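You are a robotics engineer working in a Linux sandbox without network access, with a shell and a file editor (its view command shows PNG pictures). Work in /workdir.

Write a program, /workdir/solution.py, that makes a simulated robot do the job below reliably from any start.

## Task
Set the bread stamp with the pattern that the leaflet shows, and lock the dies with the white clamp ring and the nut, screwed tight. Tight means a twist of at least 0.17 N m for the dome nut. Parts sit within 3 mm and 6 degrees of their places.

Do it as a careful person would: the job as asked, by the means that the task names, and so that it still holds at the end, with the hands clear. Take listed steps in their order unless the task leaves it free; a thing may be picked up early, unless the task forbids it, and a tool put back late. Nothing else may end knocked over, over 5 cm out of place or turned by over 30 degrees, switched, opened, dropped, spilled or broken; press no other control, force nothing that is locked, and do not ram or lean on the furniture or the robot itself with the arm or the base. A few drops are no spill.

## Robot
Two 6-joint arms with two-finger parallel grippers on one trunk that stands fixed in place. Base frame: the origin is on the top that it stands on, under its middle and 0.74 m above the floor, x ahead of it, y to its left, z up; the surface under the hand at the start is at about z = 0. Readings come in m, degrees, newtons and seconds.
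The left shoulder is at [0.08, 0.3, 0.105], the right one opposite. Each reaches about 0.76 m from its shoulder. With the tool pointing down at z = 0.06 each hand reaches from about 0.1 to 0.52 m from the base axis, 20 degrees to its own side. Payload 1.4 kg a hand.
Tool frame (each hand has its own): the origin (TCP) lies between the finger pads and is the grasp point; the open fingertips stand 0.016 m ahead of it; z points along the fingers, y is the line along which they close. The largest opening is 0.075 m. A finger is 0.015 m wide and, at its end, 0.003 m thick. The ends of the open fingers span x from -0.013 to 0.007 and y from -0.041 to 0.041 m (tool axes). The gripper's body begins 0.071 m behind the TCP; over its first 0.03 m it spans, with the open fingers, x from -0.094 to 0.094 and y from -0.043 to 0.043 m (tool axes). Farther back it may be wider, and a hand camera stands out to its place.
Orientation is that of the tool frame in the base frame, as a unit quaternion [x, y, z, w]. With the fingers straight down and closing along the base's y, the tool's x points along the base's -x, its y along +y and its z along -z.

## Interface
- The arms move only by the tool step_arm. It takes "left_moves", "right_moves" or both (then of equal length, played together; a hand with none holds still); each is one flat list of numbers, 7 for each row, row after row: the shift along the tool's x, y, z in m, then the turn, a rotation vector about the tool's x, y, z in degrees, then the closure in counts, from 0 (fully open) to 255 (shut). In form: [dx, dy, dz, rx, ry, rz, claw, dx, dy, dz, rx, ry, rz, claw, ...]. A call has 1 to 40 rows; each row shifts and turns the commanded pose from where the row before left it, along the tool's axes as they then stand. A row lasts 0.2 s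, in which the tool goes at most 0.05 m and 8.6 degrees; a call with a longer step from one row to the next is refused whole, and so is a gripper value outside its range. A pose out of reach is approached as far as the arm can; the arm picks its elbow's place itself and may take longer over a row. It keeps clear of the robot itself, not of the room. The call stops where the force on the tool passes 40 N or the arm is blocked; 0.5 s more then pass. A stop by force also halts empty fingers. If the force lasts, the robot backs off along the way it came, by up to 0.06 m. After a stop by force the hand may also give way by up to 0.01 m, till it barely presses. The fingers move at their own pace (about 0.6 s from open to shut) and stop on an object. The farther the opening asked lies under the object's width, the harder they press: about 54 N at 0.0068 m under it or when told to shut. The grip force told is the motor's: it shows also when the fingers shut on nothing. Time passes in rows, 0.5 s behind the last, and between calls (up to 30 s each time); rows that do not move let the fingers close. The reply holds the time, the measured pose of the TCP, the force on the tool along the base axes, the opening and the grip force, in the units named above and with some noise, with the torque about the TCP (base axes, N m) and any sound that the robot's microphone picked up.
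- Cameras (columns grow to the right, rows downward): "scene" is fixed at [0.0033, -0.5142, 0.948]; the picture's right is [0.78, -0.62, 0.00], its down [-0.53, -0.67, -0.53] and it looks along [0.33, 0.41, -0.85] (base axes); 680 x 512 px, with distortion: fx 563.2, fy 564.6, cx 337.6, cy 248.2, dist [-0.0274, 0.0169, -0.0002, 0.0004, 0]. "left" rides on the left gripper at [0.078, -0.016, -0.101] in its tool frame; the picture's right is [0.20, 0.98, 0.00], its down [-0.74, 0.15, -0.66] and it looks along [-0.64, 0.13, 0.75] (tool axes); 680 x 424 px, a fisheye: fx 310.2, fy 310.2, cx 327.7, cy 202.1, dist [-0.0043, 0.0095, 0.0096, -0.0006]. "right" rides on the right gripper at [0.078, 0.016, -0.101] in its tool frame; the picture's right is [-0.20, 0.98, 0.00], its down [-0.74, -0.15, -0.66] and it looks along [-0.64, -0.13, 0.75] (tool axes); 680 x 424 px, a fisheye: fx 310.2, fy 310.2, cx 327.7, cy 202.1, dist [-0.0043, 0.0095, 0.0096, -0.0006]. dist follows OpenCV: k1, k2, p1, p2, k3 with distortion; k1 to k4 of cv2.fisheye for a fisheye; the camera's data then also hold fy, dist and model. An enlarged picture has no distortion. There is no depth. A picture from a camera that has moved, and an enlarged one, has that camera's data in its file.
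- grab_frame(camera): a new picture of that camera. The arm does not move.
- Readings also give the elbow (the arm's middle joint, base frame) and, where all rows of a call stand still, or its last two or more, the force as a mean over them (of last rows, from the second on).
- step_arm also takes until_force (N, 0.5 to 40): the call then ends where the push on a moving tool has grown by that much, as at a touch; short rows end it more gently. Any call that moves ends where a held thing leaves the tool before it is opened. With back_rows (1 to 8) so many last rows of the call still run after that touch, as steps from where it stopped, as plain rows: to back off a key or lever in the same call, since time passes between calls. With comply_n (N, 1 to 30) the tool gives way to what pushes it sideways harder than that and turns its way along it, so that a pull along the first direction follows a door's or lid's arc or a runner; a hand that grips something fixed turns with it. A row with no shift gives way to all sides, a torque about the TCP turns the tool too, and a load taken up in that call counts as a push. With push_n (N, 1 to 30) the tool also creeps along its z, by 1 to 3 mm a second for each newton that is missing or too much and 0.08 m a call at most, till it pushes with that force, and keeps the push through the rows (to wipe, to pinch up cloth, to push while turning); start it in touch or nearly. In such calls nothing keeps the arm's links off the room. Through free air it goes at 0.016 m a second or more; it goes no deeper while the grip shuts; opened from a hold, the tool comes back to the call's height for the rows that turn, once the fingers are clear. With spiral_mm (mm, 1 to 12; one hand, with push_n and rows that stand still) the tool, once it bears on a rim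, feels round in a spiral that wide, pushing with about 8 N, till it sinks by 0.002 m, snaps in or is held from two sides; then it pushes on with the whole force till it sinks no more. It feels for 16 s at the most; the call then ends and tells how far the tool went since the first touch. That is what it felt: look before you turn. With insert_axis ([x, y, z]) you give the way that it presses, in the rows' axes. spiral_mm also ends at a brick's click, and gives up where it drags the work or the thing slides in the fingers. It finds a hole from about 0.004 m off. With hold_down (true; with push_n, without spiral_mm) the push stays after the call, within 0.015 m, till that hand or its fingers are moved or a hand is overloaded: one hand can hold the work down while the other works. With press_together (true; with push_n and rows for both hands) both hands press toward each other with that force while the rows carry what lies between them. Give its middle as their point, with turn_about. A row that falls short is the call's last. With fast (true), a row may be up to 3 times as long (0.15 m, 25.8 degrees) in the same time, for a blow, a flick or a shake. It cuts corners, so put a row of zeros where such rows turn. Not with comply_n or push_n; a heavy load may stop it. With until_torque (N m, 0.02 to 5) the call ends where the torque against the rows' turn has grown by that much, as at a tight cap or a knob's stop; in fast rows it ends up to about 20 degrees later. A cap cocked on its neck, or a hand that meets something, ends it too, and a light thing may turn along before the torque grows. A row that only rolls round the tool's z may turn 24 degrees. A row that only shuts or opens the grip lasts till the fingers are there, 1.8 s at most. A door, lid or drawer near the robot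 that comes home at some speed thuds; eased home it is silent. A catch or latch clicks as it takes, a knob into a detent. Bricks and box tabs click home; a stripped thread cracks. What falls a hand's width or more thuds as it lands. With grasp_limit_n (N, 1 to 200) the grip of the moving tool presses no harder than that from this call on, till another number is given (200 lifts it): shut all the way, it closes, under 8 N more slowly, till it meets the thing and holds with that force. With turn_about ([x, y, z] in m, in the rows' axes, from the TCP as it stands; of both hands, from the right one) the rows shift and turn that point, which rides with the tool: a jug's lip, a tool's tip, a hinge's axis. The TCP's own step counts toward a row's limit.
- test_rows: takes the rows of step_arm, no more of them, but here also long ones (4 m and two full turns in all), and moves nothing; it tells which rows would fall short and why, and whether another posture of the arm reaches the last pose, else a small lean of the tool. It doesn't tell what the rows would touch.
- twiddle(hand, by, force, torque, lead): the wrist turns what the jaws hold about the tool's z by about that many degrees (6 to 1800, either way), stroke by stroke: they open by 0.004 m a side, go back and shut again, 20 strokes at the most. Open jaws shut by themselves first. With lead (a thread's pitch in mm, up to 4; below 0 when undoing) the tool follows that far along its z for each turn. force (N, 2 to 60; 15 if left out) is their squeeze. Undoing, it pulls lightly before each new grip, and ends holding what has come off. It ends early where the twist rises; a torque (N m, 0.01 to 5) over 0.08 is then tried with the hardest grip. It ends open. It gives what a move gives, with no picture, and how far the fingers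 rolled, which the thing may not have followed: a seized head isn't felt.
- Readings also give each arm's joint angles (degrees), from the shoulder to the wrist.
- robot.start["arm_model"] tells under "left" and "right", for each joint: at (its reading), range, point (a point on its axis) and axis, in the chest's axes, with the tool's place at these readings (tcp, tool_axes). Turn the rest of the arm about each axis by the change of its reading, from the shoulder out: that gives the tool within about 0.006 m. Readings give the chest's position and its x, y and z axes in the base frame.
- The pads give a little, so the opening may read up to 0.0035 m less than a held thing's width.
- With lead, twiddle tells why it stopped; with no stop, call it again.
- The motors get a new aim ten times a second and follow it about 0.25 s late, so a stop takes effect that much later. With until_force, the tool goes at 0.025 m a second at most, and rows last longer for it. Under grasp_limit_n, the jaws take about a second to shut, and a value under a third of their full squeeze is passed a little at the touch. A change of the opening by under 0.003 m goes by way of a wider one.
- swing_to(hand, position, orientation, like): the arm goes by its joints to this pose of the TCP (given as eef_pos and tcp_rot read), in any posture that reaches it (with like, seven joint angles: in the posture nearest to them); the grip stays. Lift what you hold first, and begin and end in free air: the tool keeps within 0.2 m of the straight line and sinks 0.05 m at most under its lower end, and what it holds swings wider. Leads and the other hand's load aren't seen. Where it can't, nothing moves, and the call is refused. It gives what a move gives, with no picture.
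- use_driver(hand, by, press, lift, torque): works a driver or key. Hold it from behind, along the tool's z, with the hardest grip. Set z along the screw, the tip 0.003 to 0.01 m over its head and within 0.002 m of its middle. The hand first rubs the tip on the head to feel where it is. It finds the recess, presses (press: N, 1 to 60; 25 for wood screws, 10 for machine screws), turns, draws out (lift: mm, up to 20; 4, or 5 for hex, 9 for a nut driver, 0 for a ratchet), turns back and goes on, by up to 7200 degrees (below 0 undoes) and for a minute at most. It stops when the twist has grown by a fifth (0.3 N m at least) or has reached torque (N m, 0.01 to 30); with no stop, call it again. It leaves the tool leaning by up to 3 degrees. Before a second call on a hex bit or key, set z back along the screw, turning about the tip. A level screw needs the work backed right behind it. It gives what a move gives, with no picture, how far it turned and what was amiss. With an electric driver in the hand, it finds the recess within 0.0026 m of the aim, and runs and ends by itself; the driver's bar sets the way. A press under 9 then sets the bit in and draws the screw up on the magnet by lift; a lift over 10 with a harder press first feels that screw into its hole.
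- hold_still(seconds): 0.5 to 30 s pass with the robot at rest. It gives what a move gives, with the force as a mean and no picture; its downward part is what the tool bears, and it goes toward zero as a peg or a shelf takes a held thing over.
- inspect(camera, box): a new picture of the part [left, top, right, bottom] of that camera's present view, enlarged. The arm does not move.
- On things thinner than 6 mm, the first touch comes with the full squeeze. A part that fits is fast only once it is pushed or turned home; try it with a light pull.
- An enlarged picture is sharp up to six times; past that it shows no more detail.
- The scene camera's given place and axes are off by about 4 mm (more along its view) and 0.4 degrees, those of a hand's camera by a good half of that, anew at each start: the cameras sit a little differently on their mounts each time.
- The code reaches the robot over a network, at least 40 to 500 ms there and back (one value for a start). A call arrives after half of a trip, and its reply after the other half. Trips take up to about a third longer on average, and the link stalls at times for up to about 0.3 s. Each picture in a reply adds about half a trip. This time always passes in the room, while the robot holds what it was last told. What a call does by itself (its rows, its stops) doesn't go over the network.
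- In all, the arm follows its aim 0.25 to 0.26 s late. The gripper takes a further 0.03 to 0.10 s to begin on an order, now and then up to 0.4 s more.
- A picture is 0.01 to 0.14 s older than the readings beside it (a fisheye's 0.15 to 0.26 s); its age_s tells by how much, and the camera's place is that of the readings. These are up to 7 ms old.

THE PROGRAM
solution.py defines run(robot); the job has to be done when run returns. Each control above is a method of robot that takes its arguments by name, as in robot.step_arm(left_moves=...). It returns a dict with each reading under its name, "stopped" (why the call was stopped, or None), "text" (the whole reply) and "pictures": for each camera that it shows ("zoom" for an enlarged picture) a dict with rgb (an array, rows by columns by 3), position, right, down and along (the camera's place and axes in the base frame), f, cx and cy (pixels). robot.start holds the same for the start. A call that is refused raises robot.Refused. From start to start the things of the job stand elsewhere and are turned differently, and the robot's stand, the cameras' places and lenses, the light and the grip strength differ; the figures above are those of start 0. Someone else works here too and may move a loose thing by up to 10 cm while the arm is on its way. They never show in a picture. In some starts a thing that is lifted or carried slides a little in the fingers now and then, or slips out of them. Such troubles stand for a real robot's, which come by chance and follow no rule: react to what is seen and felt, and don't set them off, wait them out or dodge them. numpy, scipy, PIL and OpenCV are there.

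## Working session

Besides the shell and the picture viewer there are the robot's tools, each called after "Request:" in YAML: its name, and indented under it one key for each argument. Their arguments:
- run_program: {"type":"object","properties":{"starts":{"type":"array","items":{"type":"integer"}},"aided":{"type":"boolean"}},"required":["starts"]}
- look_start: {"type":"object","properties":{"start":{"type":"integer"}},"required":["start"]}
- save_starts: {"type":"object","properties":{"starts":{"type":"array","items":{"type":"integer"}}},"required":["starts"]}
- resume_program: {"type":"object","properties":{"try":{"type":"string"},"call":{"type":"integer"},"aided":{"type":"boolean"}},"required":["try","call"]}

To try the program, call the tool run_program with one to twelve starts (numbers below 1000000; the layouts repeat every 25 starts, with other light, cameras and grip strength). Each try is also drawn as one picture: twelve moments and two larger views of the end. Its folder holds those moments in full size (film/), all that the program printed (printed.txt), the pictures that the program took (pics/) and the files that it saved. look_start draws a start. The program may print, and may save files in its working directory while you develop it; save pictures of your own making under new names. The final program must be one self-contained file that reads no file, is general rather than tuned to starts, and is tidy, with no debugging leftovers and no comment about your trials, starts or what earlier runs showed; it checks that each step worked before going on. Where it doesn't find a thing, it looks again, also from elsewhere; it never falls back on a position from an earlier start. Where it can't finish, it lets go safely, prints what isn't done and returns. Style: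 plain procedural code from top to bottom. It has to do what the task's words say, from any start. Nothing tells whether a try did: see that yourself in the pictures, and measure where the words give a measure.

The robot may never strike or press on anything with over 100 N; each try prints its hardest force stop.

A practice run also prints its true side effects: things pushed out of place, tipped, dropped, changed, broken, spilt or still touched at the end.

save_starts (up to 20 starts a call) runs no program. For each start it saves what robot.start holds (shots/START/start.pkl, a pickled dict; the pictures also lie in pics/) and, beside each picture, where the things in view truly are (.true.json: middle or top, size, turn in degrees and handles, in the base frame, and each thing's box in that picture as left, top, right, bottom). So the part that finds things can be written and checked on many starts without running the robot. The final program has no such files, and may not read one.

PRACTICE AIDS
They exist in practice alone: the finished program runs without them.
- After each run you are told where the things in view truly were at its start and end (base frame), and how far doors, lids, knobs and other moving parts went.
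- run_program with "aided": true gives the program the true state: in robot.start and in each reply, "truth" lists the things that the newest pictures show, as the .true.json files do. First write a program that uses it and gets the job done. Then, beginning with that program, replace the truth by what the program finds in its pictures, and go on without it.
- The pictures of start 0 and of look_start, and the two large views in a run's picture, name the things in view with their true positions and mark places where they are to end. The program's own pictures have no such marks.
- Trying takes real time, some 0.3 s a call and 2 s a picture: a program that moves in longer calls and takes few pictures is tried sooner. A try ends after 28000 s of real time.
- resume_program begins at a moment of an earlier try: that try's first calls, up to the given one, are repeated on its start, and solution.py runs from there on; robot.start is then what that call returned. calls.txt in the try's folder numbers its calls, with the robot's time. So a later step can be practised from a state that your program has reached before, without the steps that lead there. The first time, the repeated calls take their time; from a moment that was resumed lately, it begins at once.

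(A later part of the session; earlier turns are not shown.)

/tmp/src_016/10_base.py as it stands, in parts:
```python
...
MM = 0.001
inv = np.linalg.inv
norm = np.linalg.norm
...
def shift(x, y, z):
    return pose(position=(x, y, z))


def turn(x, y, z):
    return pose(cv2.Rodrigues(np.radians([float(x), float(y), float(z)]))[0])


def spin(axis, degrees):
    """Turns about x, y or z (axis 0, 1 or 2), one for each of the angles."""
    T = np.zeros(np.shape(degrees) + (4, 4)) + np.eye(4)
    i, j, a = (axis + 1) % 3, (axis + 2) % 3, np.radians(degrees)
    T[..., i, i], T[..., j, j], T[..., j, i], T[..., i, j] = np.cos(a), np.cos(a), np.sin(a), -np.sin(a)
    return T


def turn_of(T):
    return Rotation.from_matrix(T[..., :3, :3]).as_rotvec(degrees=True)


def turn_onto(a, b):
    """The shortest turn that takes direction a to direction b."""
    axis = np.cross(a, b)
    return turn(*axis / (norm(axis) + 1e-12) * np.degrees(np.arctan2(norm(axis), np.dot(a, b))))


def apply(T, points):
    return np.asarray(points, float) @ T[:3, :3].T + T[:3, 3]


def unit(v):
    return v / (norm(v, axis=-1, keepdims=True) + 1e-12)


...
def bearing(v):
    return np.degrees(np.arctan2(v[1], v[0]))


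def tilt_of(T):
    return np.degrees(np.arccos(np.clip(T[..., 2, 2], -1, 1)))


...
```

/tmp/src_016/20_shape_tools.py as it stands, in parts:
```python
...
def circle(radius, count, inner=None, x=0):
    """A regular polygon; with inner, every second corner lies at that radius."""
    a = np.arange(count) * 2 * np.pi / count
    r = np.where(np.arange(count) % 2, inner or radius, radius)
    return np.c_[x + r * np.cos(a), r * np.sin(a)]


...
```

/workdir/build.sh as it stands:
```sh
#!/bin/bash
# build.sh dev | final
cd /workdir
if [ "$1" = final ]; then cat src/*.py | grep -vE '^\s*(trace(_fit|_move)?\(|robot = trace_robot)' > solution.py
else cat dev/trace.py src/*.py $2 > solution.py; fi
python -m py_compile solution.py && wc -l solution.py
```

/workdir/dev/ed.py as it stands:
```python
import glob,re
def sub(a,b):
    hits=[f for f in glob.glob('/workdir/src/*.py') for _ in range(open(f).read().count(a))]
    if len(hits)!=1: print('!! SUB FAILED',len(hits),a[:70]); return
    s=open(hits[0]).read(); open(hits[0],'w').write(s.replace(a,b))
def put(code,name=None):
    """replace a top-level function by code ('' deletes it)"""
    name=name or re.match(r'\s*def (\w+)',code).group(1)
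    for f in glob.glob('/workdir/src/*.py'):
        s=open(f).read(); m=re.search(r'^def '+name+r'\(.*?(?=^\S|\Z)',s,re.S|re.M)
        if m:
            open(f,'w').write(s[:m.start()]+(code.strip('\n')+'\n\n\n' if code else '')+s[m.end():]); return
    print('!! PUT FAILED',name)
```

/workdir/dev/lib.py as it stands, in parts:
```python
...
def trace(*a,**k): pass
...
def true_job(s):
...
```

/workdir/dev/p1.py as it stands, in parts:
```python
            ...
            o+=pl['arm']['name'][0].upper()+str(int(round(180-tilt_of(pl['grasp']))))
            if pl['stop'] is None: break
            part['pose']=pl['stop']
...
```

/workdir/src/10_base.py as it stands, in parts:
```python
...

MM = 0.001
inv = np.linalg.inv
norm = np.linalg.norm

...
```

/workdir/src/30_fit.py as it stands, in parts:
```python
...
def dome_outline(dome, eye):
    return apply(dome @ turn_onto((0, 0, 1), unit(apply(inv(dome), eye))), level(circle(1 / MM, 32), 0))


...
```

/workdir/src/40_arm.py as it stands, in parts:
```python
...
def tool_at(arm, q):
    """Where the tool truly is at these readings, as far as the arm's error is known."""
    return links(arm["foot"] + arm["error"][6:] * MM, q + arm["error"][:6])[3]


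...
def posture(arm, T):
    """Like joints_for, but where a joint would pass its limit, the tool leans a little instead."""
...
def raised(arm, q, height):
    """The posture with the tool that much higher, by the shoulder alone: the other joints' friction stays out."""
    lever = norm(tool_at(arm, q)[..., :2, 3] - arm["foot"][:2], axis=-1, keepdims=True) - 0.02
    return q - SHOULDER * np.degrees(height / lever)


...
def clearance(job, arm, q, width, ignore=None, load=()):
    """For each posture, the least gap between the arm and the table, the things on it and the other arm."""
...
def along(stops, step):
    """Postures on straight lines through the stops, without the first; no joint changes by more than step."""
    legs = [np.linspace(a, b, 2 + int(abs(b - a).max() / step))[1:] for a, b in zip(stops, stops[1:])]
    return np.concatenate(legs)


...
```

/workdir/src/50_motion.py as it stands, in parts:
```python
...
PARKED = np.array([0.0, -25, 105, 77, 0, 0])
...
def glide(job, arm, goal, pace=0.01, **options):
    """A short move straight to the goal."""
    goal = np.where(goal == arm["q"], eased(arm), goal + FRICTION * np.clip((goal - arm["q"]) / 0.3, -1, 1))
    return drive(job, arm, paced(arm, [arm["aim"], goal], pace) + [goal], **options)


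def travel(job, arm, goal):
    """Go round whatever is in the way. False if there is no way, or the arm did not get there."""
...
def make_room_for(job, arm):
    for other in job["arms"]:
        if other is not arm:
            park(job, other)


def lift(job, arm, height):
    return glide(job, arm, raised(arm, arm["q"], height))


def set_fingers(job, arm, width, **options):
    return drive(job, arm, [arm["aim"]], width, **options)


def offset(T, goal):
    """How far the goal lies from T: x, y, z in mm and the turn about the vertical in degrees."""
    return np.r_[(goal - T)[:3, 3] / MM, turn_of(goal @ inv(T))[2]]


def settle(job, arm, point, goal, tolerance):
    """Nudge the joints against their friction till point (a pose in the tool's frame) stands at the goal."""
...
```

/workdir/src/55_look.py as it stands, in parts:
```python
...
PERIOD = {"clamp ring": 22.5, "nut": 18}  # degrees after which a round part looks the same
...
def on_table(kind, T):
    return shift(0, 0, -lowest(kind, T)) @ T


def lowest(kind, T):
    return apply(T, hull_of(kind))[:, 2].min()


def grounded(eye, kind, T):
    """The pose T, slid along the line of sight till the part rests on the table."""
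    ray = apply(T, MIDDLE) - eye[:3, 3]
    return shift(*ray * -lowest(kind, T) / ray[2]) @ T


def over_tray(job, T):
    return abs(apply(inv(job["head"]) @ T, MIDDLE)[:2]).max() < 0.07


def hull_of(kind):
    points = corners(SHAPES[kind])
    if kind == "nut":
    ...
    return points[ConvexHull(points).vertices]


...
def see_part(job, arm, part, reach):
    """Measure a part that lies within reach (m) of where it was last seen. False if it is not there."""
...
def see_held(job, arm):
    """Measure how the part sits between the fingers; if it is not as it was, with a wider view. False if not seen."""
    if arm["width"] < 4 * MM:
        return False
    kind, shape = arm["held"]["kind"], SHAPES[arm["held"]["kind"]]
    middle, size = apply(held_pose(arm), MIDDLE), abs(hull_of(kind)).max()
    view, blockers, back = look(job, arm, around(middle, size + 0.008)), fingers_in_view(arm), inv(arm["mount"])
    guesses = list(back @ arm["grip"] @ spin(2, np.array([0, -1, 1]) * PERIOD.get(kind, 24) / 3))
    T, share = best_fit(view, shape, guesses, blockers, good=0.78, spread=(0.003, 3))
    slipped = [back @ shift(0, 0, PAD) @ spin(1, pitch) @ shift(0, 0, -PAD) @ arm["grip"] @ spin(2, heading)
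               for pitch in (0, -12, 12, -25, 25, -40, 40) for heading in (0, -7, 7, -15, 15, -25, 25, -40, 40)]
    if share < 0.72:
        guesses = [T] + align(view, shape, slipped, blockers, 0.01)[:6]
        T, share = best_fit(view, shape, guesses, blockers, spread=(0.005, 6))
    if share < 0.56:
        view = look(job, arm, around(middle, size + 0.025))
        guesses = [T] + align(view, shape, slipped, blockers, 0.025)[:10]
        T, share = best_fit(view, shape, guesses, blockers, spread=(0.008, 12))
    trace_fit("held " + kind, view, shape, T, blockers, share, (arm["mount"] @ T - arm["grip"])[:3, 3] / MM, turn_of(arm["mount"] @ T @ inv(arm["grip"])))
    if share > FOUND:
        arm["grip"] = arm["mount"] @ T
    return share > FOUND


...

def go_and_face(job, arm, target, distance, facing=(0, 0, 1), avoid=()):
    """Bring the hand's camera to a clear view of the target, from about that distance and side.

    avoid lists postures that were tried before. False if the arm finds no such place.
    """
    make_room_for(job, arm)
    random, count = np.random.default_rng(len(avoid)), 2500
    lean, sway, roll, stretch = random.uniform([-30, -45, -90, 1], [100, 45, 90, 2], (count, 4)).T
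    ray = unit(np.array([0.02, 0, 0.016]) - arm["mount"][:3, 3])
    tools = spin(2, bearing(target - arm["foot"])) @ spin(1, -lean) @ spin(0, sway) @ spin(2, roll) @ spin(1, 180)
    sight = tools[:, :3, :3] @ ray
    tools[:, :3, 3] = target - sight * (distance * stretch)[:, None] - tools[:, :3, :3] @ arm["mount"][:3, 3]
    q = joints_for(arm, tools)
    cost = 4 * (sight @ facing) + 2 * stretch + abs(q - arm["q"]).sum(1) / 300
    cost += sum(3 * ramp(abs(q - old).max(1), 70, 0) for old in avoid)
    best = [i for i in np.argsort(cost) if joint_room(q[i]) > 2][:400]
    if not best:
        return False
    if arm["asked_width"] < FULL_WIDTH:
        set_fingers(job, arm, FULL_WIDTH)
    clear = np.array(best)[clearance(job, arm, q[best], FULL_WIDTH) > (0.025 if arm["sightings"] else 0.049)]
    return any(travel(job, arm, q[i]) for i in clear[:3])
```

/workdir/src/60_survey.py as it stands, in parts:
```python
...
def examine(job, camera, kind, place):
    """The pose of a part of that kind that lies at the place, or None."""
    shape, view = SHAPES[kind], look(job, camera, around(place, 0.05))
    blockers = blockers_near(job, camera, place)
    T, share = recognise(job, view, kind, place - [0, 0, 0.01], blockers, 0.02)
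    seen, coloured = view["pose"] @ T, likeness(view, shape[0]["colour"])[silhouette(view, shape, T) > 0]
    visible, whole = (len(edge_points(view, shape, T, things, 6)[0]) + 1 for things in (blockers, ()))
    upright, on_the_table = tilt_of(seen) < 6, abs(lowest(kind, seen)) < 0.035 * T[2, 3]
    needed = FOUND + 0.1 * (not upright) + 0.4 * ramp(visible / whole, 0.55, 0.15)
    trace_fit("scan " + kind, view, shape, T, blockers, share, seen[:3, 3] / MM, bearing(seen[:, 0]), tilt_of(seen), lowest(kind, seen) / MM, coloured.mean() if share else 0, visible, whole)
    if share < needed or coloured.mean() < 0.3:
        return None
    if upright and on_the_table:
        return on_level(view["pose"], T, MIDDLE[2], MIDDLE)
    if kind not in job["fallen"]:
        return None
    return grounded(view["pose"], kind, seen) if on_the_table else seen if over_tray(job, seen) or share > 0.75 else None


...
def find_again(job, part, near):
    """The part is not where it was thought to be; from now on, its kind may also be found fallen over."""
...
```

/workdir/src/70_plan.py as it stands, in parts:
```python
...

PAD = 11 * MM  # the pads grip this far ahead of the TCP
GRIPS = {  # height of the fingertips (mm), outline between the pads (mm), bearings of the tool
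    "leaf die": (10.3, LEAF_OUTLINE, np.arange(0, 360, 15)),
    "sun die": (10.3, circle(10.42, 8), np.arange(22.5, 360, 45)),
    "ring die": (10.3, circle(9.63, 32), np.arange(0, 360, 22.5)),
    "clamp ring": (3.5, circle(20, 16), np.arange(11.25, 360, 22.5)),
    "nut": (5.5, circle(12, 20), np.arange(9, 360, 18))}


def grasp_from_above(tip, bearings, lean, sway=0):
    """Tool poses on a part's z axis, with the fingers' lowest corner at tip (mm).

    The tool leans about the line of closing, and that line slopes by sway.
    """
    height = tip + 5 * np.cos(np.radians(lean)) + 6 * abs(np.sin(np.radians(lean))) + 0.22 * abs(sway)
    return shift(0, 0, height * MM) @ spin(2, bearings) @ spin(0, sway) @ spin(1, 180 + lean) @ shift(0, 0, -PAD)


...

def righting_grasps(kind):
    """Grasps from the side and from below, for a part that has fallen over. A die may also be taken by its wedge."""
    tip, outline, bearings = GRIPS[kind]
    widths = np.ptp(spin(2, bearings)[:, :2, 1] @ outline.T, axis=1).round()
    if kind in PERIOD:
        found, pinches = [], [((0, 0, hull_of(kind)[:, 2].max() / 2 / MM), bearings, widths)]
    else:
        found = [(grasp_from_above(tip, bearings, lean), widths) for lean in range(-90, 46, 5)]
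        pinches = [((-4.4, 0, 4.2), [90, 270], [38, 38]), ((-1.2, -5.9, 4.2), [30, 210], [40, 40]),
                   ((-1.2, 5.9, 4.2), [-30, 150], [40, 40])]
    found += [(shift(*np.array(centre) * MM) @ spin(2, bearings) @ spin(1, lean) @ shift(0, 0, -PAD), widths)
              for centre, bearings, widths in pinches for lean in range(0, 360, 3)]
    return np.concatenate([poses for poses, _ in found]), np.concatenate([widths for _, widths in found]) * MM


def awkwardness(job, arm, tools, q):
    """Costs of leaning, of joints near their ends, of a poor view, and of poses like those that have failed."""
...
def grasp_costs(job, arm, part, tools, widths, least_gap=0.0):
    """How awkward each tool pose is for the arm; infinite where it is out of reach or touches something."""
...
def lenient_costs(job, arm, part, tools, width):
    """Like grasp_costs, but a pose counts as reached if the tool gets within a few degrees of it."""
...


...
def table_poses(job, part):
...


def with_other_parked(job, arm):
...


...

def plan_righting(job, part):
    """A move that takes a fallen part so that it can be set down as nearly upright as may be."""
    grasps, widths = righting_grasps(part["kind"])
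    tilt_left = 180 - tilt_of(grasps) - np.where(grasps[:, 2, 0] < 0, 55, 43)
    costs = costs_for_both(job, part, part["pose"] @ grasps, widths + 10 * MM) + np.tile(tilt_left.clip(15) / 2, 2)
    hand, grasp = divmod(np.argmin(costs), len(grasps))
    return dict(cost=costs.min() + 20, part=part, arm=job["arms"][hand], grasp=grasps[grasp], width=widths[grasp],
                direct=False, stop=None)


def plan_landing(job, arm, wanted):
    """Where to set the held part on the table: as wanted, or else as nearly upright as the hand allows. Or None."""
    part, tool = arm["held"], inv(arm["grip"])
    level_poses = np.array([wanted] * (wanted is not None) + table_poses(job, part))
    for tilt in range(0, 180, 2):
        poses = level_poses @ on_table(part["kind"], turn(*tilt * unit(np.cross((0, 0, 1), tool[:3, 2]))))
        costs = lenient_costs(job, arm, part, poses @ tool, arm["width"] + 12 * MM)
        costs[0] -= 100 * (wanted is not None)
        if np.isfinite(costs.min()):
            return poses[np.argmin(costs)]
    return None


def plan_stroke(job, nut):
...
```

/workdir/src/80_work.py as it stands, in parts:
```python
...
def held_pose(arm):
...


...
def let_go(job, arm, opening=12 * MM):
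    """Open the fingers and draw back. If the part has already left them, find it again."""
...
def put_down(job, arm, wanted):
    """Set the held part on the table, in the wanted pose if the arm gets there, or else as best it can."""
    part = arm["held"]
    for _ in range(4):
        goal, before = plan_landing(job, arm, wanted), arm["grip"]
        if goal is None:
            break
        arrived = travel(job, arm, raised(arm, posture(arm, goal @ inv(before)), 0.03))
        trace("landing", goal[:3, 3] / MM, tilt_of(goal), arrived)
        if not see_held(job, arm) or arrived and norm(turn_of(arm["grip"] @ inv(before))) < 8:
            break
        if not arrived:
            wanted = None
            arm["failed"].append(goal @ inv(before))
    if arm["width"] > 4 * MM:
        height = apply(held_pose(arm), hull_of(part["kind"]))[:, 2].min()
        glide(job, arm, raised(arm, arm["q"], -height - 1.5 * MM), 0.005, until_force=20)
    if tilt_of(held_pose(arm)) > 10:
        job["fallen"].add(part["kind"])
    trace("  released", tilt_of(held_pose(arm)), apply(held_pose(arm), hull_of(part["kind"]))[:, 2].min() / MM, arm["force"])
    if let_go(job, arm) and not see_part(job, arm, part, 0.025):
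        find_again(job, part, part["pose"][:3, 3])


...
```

```bash
cd /workdir/dev && cat > /tmp/e.py <<'EOF'
from ed import *
sub('''        height = apply(held_pose(arm), hull_of(part["kind"]))[:, 2].min()
        glide(job, arm, raised(arm, arm["q"], -height - 1.5 * MM), 0.005, until_force=20)''',
'''        glide(job, arm, raised(arm, arm["q"], -lowest(part["kind"], held_pose(arm)) - 1.5 * MM), 0.005, until_force=20)''')
sub('apply(held_pose(arm), hull_of(part["kind"]))[:, 2].min() / MM','lowest(part["kind"], held_pose(arm)) / MM')
sub('''    return grounded(view["pose"], kind, seen) if on_the_table else seen if over_tray(job, seen) or share > 0.75 else None
''','''    return grounded(view["pose"], kind, seen) if on_the_table else seen
''')
sub('''    if kind not in job["fallen"]:
        return None
''','''    if kind not in job["fallen"] or not (on_the_table or over_tray(job, seen) or share > 0.75):
        return None
''')
put('''
def costs_for_both(job, part, tools, widths, least_gap=0.0):
    """The left arm's costs for these tool poses, followed by the right arm's."""
    return np.concatenate([grasp_costs(with_other_parked(job, arm), arm, part, tools, widths, least_gap)
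                           for arm in job["arms"]])
''')
put('''
def plan_righting(job, part):
    """A move that takes a fallen part so that it can be set down as nearly upright as may be."""
    grasps, widths = righting_grasps(part["kind"])
    tilt_left = 180 - tilt_of(grasps) - np.where(grasps[:, 2, 0] < 0, 52, 41)
    costs = np.tile(tilt_left.clip(30) / 2, 2)
    for short, least_gap in ((0, -1.2 * MM), (0.025, 0)):
        tools = part["pose"] @ grasps @ shift(0, 0, -short)
        costs += costs_for_both(job, part, tools, widths + 10 * MM, least_gap) / 2
    hand, grasp = divmod(np.argmin(costs), len(grasps))
    return dict(cost=costs.min() + 20, part=part, arm=job["arms"][hand], grasp=grasps[grasp], width=widths[grasp],
                direct=False, stop=None)
''')
put('''
def plan_landing(job, arm, wanted):
    """Where to set the held part on the table: as wanted, or else as nearly upright as the hand allows. Or None."""
    part, tool = arm["held"], inv(arm["grip"])
    level_poses, axis = np.array([wanted] * (wanted is not None) + table_poses(job, part)), unit(np.cross(UP, tool[:3, 2]))
    for tilt in range(0, 180, 2):
        poses, steeper = (level_poses @ on_table(part["kind"], turn(*angle * axis)) for angle in (tilt, tilt - 3))
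        costs = lenient_costs(job, arm, part, steeper @ tool, arm["width"] + 12 * MM)
        costs[0] -= 100 * (wanted is not None)
        if np.isfinite(costs.min()):
            return poses[np.argmin(costs)]
    return None
''')
sub('MM = 0.001\n','MM = 0.001\nUP = np.array([0, 0, 1.0])\n')
sub('turn_onto((0, 0, 1), unit','turn_onto(UP, unit')
sub('facing=(0, 0, 1)','facing=UP')
put('''
def short_of(arm, part, grasp, distance):
    """The posture that far short of the grasp: over it, or back along the fingers if the part has fallen over."""
    if tilt_of(part["pose"]) > 30:
        return posture(arm, part["pose"] @ grasp @ shift(0, 0, -distance))
    return raised(arm, posture(arm, part["pose"] @ grasp), distance)


def approach(job, plan):
    """Bring the open fingers round the part. False if they do not get there, or it lies otherwise than planned."""
    part, arm, grasp, planned = plan["part"], plan["arm"], plan["grasp"], plan["part"]["pose"]
    make_room_for(job, arm)
    q, clear = short_of(arm, part, grasp, 0), short_of(arm, part, grasp, 0.04)
    roomy = [extra for extra in (22 * MM, 16 * MM) if clearance(job, arm, raised(arm, q, 2 * MM), plan["width"] + extra, part) > 2 * MM]
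    set_fingers(job, arm, plan["width"] + max(roomy, default=10 * MM))
    if not travel(job, arm, clear):
        arm["failed"].append(planned @ grasp)
        return False
    for reach, distances in ((0.03, (25 * MM, 7 * MM)), (0.008, ())):
        seen, change = see_part(job, arm, part, reach), inv(planned) @ part["pose"]
        if not (seen and norm(change[:3, 3]) < 0.02 and norm(turn_of(change)) < 12
                and np.isfinite(lenient_costs(job, arm, part, (part["pose"] @ grasp)[None], arm["width"]))):
            trace("replan")
            glide(job, arm, clear)
            if not seen:
                arm["failed"].append(planned @ grasp)
                find_again(job, part, part["pose"][:3, 3])
            return False
        for distance in distances:
            glide(job, arm, short_of(arm, part, grasp, distance))
    settle(job, arm, PADS, tool_at(arm, short_of(arm, part, grasp, 6 * MM)) @ PADS, 1.2 * MM)
    if tilt_of(part["pose"]) > 30:
        glide(job, arm, short_of(arm, part, grasp, 0))
    else:
        lift(job, arm, ((part["pose"] @ grasp - tool_at(arm, arm["q"])) @ PADS)[2, 3])
    trace("  at grasp", offset(tool_at(arm, arm["q"]) @ PADS, part["pose"] @ grasp @ PADS), arm["force"])
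    return True


def pick(job, plan):
    """Take the part with the planned grasp and lift it. False if it did not come along."""
    if not approach(job, plan):
        return False
    part, arm, tool = plan["part"], plan["arm"], tool_at(plan["arm"], plan["arm"]["q"])
    set_fingers(job, arm, 0, grasp_limit_n=200)
    trace("closed", arm["width"] / MM, plan["width"] / MM)
    arm.update(held=part, grip=inv(tool) @ part["pose"])
    part["state"] = "held"
    lift(job, arm, 0.03)
    if see_held(job, arm):
        return True
    arm["failed"].append(tool)
    if arm["width"] > 4 * MM:
        lift(job, arm, -0.029)
        job["fallen"].add(part["kind"])
    let_go(job, arm)
    return False
''','pick')
sub('PAD = 11 * MM  # the pads grip this far ahead of the TCP','PADS = shift(0, 0, 11 * MM)  # where the pads grip, in the tool\'s frame')
sub('spin(1, 180 + lean) @ shift(0, 0, -PAD)','spin(1, 180 + lean) @ inv(PADS)')
sub('spin(1, lean) @ shift(0, 0, -PAD)','spin(1, lean) @ inv(PADS)')
sub('back @ shift(0, 0, PAD) @ spin(1, pitch) @ shift(0, 0, -PAD) @','back @ PADS @ spin(1, pitch) @ inv(PADS) @')
EOF
PYTHONPATH=. python /tmp/e.py; grep -n "PAD\b" ../src/*.py; sed -i "s/pl\['stop'\] is None/pl['direct']/" p1.py
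cat > p2.py <<'EOF'
from lib import *
# righting feasibility: true resting poses, random headings/places
rng=np.random.default_rng(0)
def stable(kind):
    P=hull_of(kind); H=ConvexHull(P); c=np.array([-.002,0,.0062]) if 'die' in kind else np.array([0,0,.0105 if kind=='nut' else .0045])
    out=[]
    for eq,s in zip(H.equations,H.simplices):
        n=eq[:3]; f=c-n*(n@c+eq[3]); A=P[s]; w=np.linalg.lstsq(np.r_[A.T,[[1,1,1]]],np.r_[f,1],rcond=None)[0]
        if w.min()>-1e-6:
            T=on_table(kind,turn_onto(n,-UP) if n[2]<.999 else spin(1,180))
            if not any(abs(tilt_of(T)-tilt_of(o))<2 and (kind in PERIOD or abs(abs(bearing(-T[2]))-abs(bearing(-o[2])))<40) for o in out): out.append(T)
    return out
for kind in sys.argv[1].split(','):
  for R in stable(kind):
    if tilt_of(R)<5: continue
    out=[]
    for s in rng.permutation(25)[:10]:
        job=true_job(s); P=[p for p in job['parts'] if p['kind']==kind]
        if not P: continue
        part=P[0]; part['pose']=shift(*part['pose'][:2,3],0)@spin(2,rng.uniform(0,360))@R
        pl=plan_righting(job,part)
        if np.isinf(pl['cost']): out.append('XXX%d'%(100*min(norm((part['pose'][:3,3]-a['foot'])[:2]) for a in job['arms']))); continue
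        arm=pl['arm']; 
        for a in job['arms']: a['q']=PARKED
        arm.update(held=part,grip=inv(pl['grasp']),width=pl['width']); lw=180-tilt_of(part['pose']@pl['grasp']); part['state']='held'
        g=plan_landing(job,arm,None)
        out.append('w%d:%d>%d'%(pl['width']*1000,lw,tilt_of(g)))
    print(kind,int(tilt_of(R)),int(bearing(-R[2])),' '.join(out),flush=True)
EOF
(timeout 550 python p1.py 3 > /tmp/p1.txt 2>&1 &) ; timeout 550 python p2.py "leaf die,ring die,nut,clamp ring"; sleep 60; cat /tmp/p1.txt
```

```text
../src/70_plan.py:51:    sight = np.linspace((tools @ shift(0, 0, PAD))[:, :3, 3], (tools @ arm["mount"])[:, :3, 3] + [0, 0, 0.02], 8, axis=1)
Traceback (most recent call last):
  File "/workdir/dev/p1.py", line 12, in <module>
    pl=min((plan_transfer(job,p,S) for p in P),key=lambda p:p['cost']); part=pl['part']
  File "/workdir/dev/p1.py", line 12, in <genexpr>
    pl=min((plan_transfer(job,p,S) for p in P),key=lambda p:p['cost']); part=pl['part']
            ~~~~~~~~~~~~~^^^^^^^^^
  File "/workdir/src/70_plan.py", line 121, in plan_transfer
    taking, seating = costs_at([part["pose"]], 10 * MM)[0], 2 * costs_at(job["head"] @ seats, 5 * MM).min(0)
                      ~~~~~~~~^^^^^^^^^^^^^^^^^^^^^^^^^
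  File "/workdir/src/70_plan.py", line 119, in costs_at
    return np.array([costs_for_both(job, part, T @ grasps, widths + opening) + poor_hold for T in poses])
                     ~~~~~~~~~~~~~~^^^^^^^^^^^^^^^^^^^^^^^^^^^^^^^^^^^^^^^^^
  File "/workdir/src/70_plan.py", line 106, in costs_for_both
    return np.concatenate([grasp_costs(with_other_parked(job, arm), arm, part, tools, widths, least_gap)
                           ~~~~~~~~~~~^^^^^^^^^^^^^^^^^^^^^^^^^^^^^^^^^^^^^^^^^^^^^^^^^^^^^^^^^^^^^^^^^^
  File "/workdir/src/70_plan.py", line 68, in grasp_costs
    costs[usable] = awkwardness(job, arm, tools[usable], q[usable])
                    ~~~~~~~~~~~^^^^^^^^^^^^^^^^^^^^^^^^^^^^^^^^^^^^
  File "/workdir/src/70_plan.py", line 51, in awkwardness
    sight = np.linspace((tools @ shift(0, 0, PAD))[:, :3, 3], (tools @ arm["mount"])[:, :3, 3] + [0, 0, 0.02], 8, axis=1)
                                             ^^^
NameError: name 'PAD' is not defined. Did you mean: 'PADS'?Traceback (most recent call last):
  File "/workdir/dev/p2.py", line 21, in <module>
    pl=plan_righting(job,part)
  File "/workdir/src/70_plan.py", line 142, in plan_righting
    costs += costs_for_both(job, part, tools, widths + 10 * MM, least_gap) / 2
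             ~~~~~~~~~~~~~~^^^^^^^^^^^^^^^^^^^^^^^^^^^^^^^^^^^^^^^^^^^^^^^
  File "/workdir/src/70_plan.py", line 106, in costs_for_both
    return np.concatenate([grasp_costs(with_other_parked(job, arm), arm, part, tools, widths, least_gap)
                           ~~~~~~~~~~~^^^^^^^^^^^^^^^^^^^^^^^^^^^^^^^^^^^^^^^^^^^^^^^^^^^^^^^^^^^^^^^^^^
  File "/workdir/src/70_plan.py", line 68, in grasp_costs
    costs[usable] = awkwardness(job, arm, tools[usable], q[usable])
                    ~~~~~~~~~~~^^^^^^^^^^^^^^^^^^^^^^^^^^^^^^^^^^^^
  File "/workdir/src/70_plan.py", line 51, in awkwardness
    sight = np.linspace((tools @ shift(0, 0, PAD))[:, :3, 3], (tools @ arm["mount"])[:, :3, 3] + [0, 0, 0.02], 8, axis=1)
                                             ^^^
NameError: name 'PAD' is not defined. Did you mean: 'PADS'?
```

```bash
cd /workdir/dev && sed -i 's/(tools @ shift(0, 0, PAD))/(tools @ PADS)/' ../src/70_plan.py; export OMP_NUM_THREADS=1 OPENBLAS_NUM_THREADS=1; (timeout 560 python p1.py 3 > /tmp/p1.txt 2>&1 &) ; timeout 500 python p2.py "leaf die,ring die,nut,clamp ring"; while pgrep -f p1.py >/dev/null; do sleep 3; done; cat /tmp/p1.txt
```

```text
leaf die 124 120 w21:34>35 XXX28 XXX24 XXX41 XXX26 w21:34>35 w21:34>35 w21:34>35 XXX48 XXX34
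leaf die 102 4 w14:23>25 w16:38>29 w14:23>25 w15:29>25 w14:23>25 w40:31>31 w14:23>25 w14:23>25 w14:23>25 w15:37>15
leaf die 125 27 w40:32>49 w40:42>113 w40:14>65 w40:6>77 w40:53>31 w40:35>37 w40:44>29 w40:53>29 w40:44>29 w40:38>35
leaf die 135 -180 w40:60>41 w40:39>53 w40:60>39 XXX45 w40:39>53 w40:39>53 w40:36>55 w40:55>45 w40:57>43 w40:39>53
leaf die 89 120 w18:14>35 w21:10>25 w21:10>25 w21:10>25 w15:45>29 w21:25>11 w23:18>25 w21:10>25 w21:15>21 XXX45
leaf die 89 4 w15:14>25 w18:49>33 w14:11>25 w15:14>25 w40:32>29 w15:11>31 w15:14>25 w14:11>25 w14:11>25 w40:26>29
leaf die 89 -180 w14:9>23 w14:9>23 w14:9>25 w18:45>25 w15:17>25 w15:37>1 w14:4>29 w16:30>29 w14:14>19 w14:9>25
leaf die 180 0 w40:42>85 w40:42>85 w40:41>83 w40:42>85 w40:42>85 w38:41>83 w40:41>83 w38:39>85 w38:41>83 w38:8>117
ring die 142 -180 w40:58>49 w40:34>63 w40:19>85 w40:52>53 w40:39>57 w40:58>49 w40:52>53 w40:58>49 w40:52>53 w40:31>67
ring die 115 4 w19:25>35 w40:52>29 w19:35>25 XXX52 w40:50>31 w40:50>31 w19:35>25 XXX56 w40:50>29 w40:22>61
ring die 137 140 w40:16>69 w40:39>45 w40:8>91 w40:54>43 w40:39>47 w40:13>97 w40:39>47 w40:39>47 w40:19>103 w40:54>43
ring die 120 120 w19:36>29 XXX39 w19:33>35 w19:36>29 XXX30 XXX47 w19:36>29 w19:36>29 XXX27 XXX52
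ring die 89 120 w19:45>1 w19:12>25 w19:12>25 w19:31>25 w19:7>35 w19:52>29 w19:12>25 w19:12>25 w19:12>25 w19:12>25
ring die 89 -180 w19:9>23 w19:9>25 w19:9>25 w19:9>23 w19:4>29 w40:36>27 w19:44>1 w19:24>23 w19:9>25 w19:24>25
ring die 89 4 w19:20>25 XXX47 w19:15>21 w19:11>25 w19:11>25 w40:26>29 w19:28>25 w19:11>25 w40:25>35 w19:11>25
ring die 180 0 w40:42>85 w40:32>91 w40:41>83 w40:42>83 w38:41>81 w38:41>83 w40:41>83 w40:41>83 w38:41>83 w40:41>83
nut 42 -27 w24:44>33 w24:0>0 w24:0>0 w24:0>0 w24:20>13 w24:0>3 w24:0>3 w24:12>0 w24:0>0 w24:0>0
nut 38 -15 w24:11>0 w24:14>0 w24:3>0 w24:3>0 w24:3>1 w24:3>1 w24:4>0 w24:19>17 w24:14>0 w24:3>1
nut 89 -99 w24:20>29 w24:21>39 w24:8>29 w24:20>29 w24:20>29 w24:2>35 w24:20>29 w24:17>31 w24:20>29 XXX70
nut 180 0 w24:36>93 w24:39>89 w24:39>89 w24:39>89 w24:30>99 w24:39>89 w24:39>89 w24:39>89 w24:39>89 w24:39>89
clamp ring 89 -56 w39:8>29 w39:0>37 w39:8>29 w39:14>31 w39:8>29 w39:20>29 w39:25>49 w39:8>29 w39:20>29 w39:8>29
clamp ring 180 0 w39:8>117 w39:8>117 XXX52 w39:8>117 w39:8>117 w39:8>117 w39:8>117 w39:8>117 w39:8>117 w39:8>117
0 10 [50, 50] R0 R20 R10 L10R0 R10 R30 L0R5 R5 | ('r', 180.0, 5) 30
1 10 [50, 13] R5 L5 R0 L30 R5 R0 L5 R5 | ('r', 180.0, 0) 9
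2 10 [50, 50] R0 R15 R0 R0 R10 L10R0 L0R5 R5 | ('r', 180.0, 5) 22
3 10 [50, 50] R0 L10R0 R0 L0R0 R0 R10 R5 R0 | ('r', 180.0, 0) 21
4 10 [50, 50] R0 L15 R0 R0 R0 L0R0 R0 R0 | ('r', 180.0, 0) 16
5 10 [3, 50] R15 L20 R25 R10 R20 L0R10 R5 R54R10 | ('r', 135.0, 20) 27
6 10 [50, 45] R0 R0 R0 R10 R0 R5 R0 R0 | ('r', 180.0, 0) 4
7 10 [0, 50] L5 L55L0 L0 R15 L0 L5 L0 L40L0 | ('l', 180.0, 0) 22
8 10 [10, 50] R15 L20 L0R20 R10 L25 R15 R20 R15 | ('r', 135.0, 20) 24
9 10 [8, 50] R10 R10 R25 L0R0 R20 L0R10 L0R5 R10 | ('r', 135.0, 20) 16
10 10 [1, 50] R0 R10 R0 L10 R0 R0 L10 R0 | ('r', 180.0, 0) 4
11 10 [50, 50] R0 L15 R0 R10 R0 L0R0 L15 R0 | ('r', 180.0, 0) 12
12 10 [50, 50] R0 R5 L0R5 L15 R10 L5 R5 R5 | ('r', 180.0, 0) 10
13 10 [28, 50] L0 R10 L0 R0 L0 L0 L0 R10 | ('l', 180.0, 0) 4
14 10 [50, 50] R0 L5 R5 R0 R10 R0 R15 R5 | ('r', 180.0, 0) 8
15 10 [50, 50] R0 R5 R5 L40R0 R0 L25R0 L0R5 R10 | ('r', 180.0, 5) 14
16 10 [50, 50] R10 L15 R15 R20L15 R15 L10 L15 R10 | ('r', 120.0, 15) 24
17 10 [24, 50] R0 L10 R10 R0 L5 R10 R5 R5 | ('r', 180.0, 5) 14
18 10 [50, 50] R5 R5 R5 L20 R5 R10 L0R10 R15 | ('r', 165.0, 10) 10
19 10 [50, 50] R10 L15 R20 L15 L20 R10 L15 R10 | ('r', 120.0, 15) 16
20 10 [50, 50] R10 L5 R15 L15 R15 L10 L15 R10 | ('r', 120.0, 15) 6
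21 10 [50, 4] R5 L35 R0 L20 R5 L0 L20 R10 | ('r', 180.0, 0) 22
22 10 [50, 50] R5 R5 R15 L20 R10 L0R0 L0R10 R15 | ('r', 165.0, 10) 17
23 10 [50, 50] R0 R0 R0 R0 R0 L15 R0 R0 | ('r', 180.0, 0) 5
24 10 [50, 50] R0 R0 R0 R20 R0 R0 L0R0 R0 | ('r', 180.0, 0) 12
[  4.2 -54.1] [76.2 39.5]
```

```bash
cd /workdir/dev && cat > /tmp/e.py <<'EOF'
from ed import *
put('''
def righting_grasps(kind):
    """Grasps from all sides, for a part that has fallen over: tool poses, widths, and costs of a poor hold."""
    tip, outline, bearings = GRIPS[kind]
    widths = np.ptp(spin(2, bearings)[:, :2, 1] @ outline.T, axis=1).round()
    if kind in PERIOD:
        found, pinches = [], [((0, 0, hull_of(kind)[:, 2].max() / 2 / MM), bearings, widths)]
    else:
        found = [(grasp_from_above(tip, bearings, lean), widths) for lean in range(-90, 46, 5)]
        pinches = [((x, y, 4.2), [turned, turned + 180], [width] * 2) for x, y, turned, width in WEDGE_PINCHES]
    found += [(shift(*np.array(centre) * MM) @ spin(2, bearings) @ spin(1, lean) @ inv(PADS), widths)
              for centre, bearings, widths in pinches for lean in range(0, 360, 4)]
    grasps, widths = (np.concatenate(column) for column in zip(*found))
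    askew = [grasps @ PADS @ spin(0, sway) @ inv(PADS) @ shift(0, 0, -2.5 * MM) for sway in (-12, 0, 12)]
    return np.concatenate([grasps, *askew]), np.tile(widths * MM, 4), np.repeat([0, 25, 15, 25], len(grasps))
''')
sub('''    "nut": (5.5, circle(12, 20), np.arange(9, 360, 18))}
''','''    "nut": (5.5, circle(12, 20), np.arange(9, 360, 18))}
WEDGE_PINCHES = [  # middle (mm), bearing of the tool, width (mm)
    (-4.4, 0, 90, 38), (-5, 3.5, 105, 40), (-5, -3.5, 75, 40), (-6.2, 7.6, 120, 42), (-6.2, -7.6, 60, 42),
    (-1.2, -5.9, 30, 40), (-1.2, 5.9, 150, 40)]
''')
sub('''    grasps, widths = righting_grasps(part["kind"])''','''    grasps, widths, poor_hold = righting_grasps(part["kind"])''')
sub('np.tile(tilt_left.clip(30) / 2, 2)','np.tile(poor_hold + tilt_left.clip(30) / 2, 2)')
EOF
PYTHONPATH=. python /tmp/e.py; export OMP_NUM_THREADS=1 OPENBLAS_NUM_THREADS=1; (timeout 500 python p2.py "ring die" > /tmp/p2.txt &) ; time timeout 500 python p2.py "leaf die"; sleep 20; cat /tmp/p2.txt; cd ..; ./build.sh dev
```

```text
leaf die 124 120 w42:36>39 w42:48>39 w42:32>43 w42:4>71 w42:28>47 w21:34>35 w42:36>39 w42:36>39 w40:12>75 w42:8>67
leaf die 102 4 w14:23>25 w16:38>29 w14:23>25 w15:29>25 w14:23>25 w40:31>31 w14:23>25 w14:23>25 w14:23>25 w15:37>15
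leaf die 125 27 w40:29>51 w40:42>113 w40:13>67 w42:41>41 w40:53>31 w40:37>35 w40:45>27 w40:53>29 w40:45>29 w40:37>35
leaf die 135 -180 w40:40>51 w40:40>51 w40:40>51 w40:31>63 w40:40>51 w40:40>51 w40:36>55 w40:54>47 w40:57>43 w40:40>51
leaf die 89 120 w42:2>43 w21:10>25 w42:10>31 w21:10>25 w42:22>29 w42:26>15 w23:18>25 w21:10>25 w21:15>21 w42:22>31
leaf die 89 4 w15:14>25 w18:49>33 w14:11>25 w15:14>25 w40:33>27 w15:11>31 w15:14>25 w14:11>25 w14:11>25 w16:27>25
leaf die 89 -180 w14:9>23 w14:9>23 w14:9>25 w18:45>25 w15:17>25 w15:37>1 w14:4>29 w16:30>29 w14:14>19 w14:9>25
leaf die 180 0 w40:40>87 w40:40>81 w42:40>91 w40:40>87 w40:40>87 w40:40>83 w42:40>79 w38:36>89 w38:40>85 w40:36>91
ring die 142 -180 w40:56>49 w40:56>51 w40:25>75 w40:38>59 w40:38>59 w40:18>99 w40:56>51 w40:38>59 w40:38>59 w40:38>59
ring die 115 4 w19:30>31 w40:32>53 w19:35>25 w19:30>31 w40:50>31 w19:25>35 w19:35>25 w19:35>25 w19:35>25 w19:35>25
ring die 137 140 w40:54>43 w40:54>43 w40:15>71 w40:6>83 w40:19>67 w40:11>75 w40:38>47 w40:38>47 w42:13>91 w40:11>75
ring die 120 120 w42:36>35 w19:31>35 w42:48>33 w42:16>67 w19:33>35 w42:8>75 w42:36>35 w42:36>35 w42:36>47 w42:16>55
ring die 89 120 w42:10>31 w42:26>67 w42:10>31 w42:6>47 w42:10>31 w42:30>13 w42:10>31 w42:6>35 w42:22>31 w42:22>31
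ring die 89 -180 w40:36>27 w40:36>29 w40:30>51 w19:9>23 w19:4>29 w40:36>29 w19:9>23 w19:4>29 w19:9>25 w19:9>25
ring die 89 4 w19:11>25 w19:30>21 w19:11>25 w40:30>31 w19:15>21 w19:11>25 w40:33>25 w40:33>27 w19:11>25 w40:33>57
ring die 180 0 w42:40>81 w40:39>85 w40:40>87 w40:40>83 w42:40>81 w40:32>95 w42:40>91 w40:39>85 w40:39>85 w42:40>91
1808 solution.py
real	0m47.420s
user	0m46.846s
sys	0m0.220s
```

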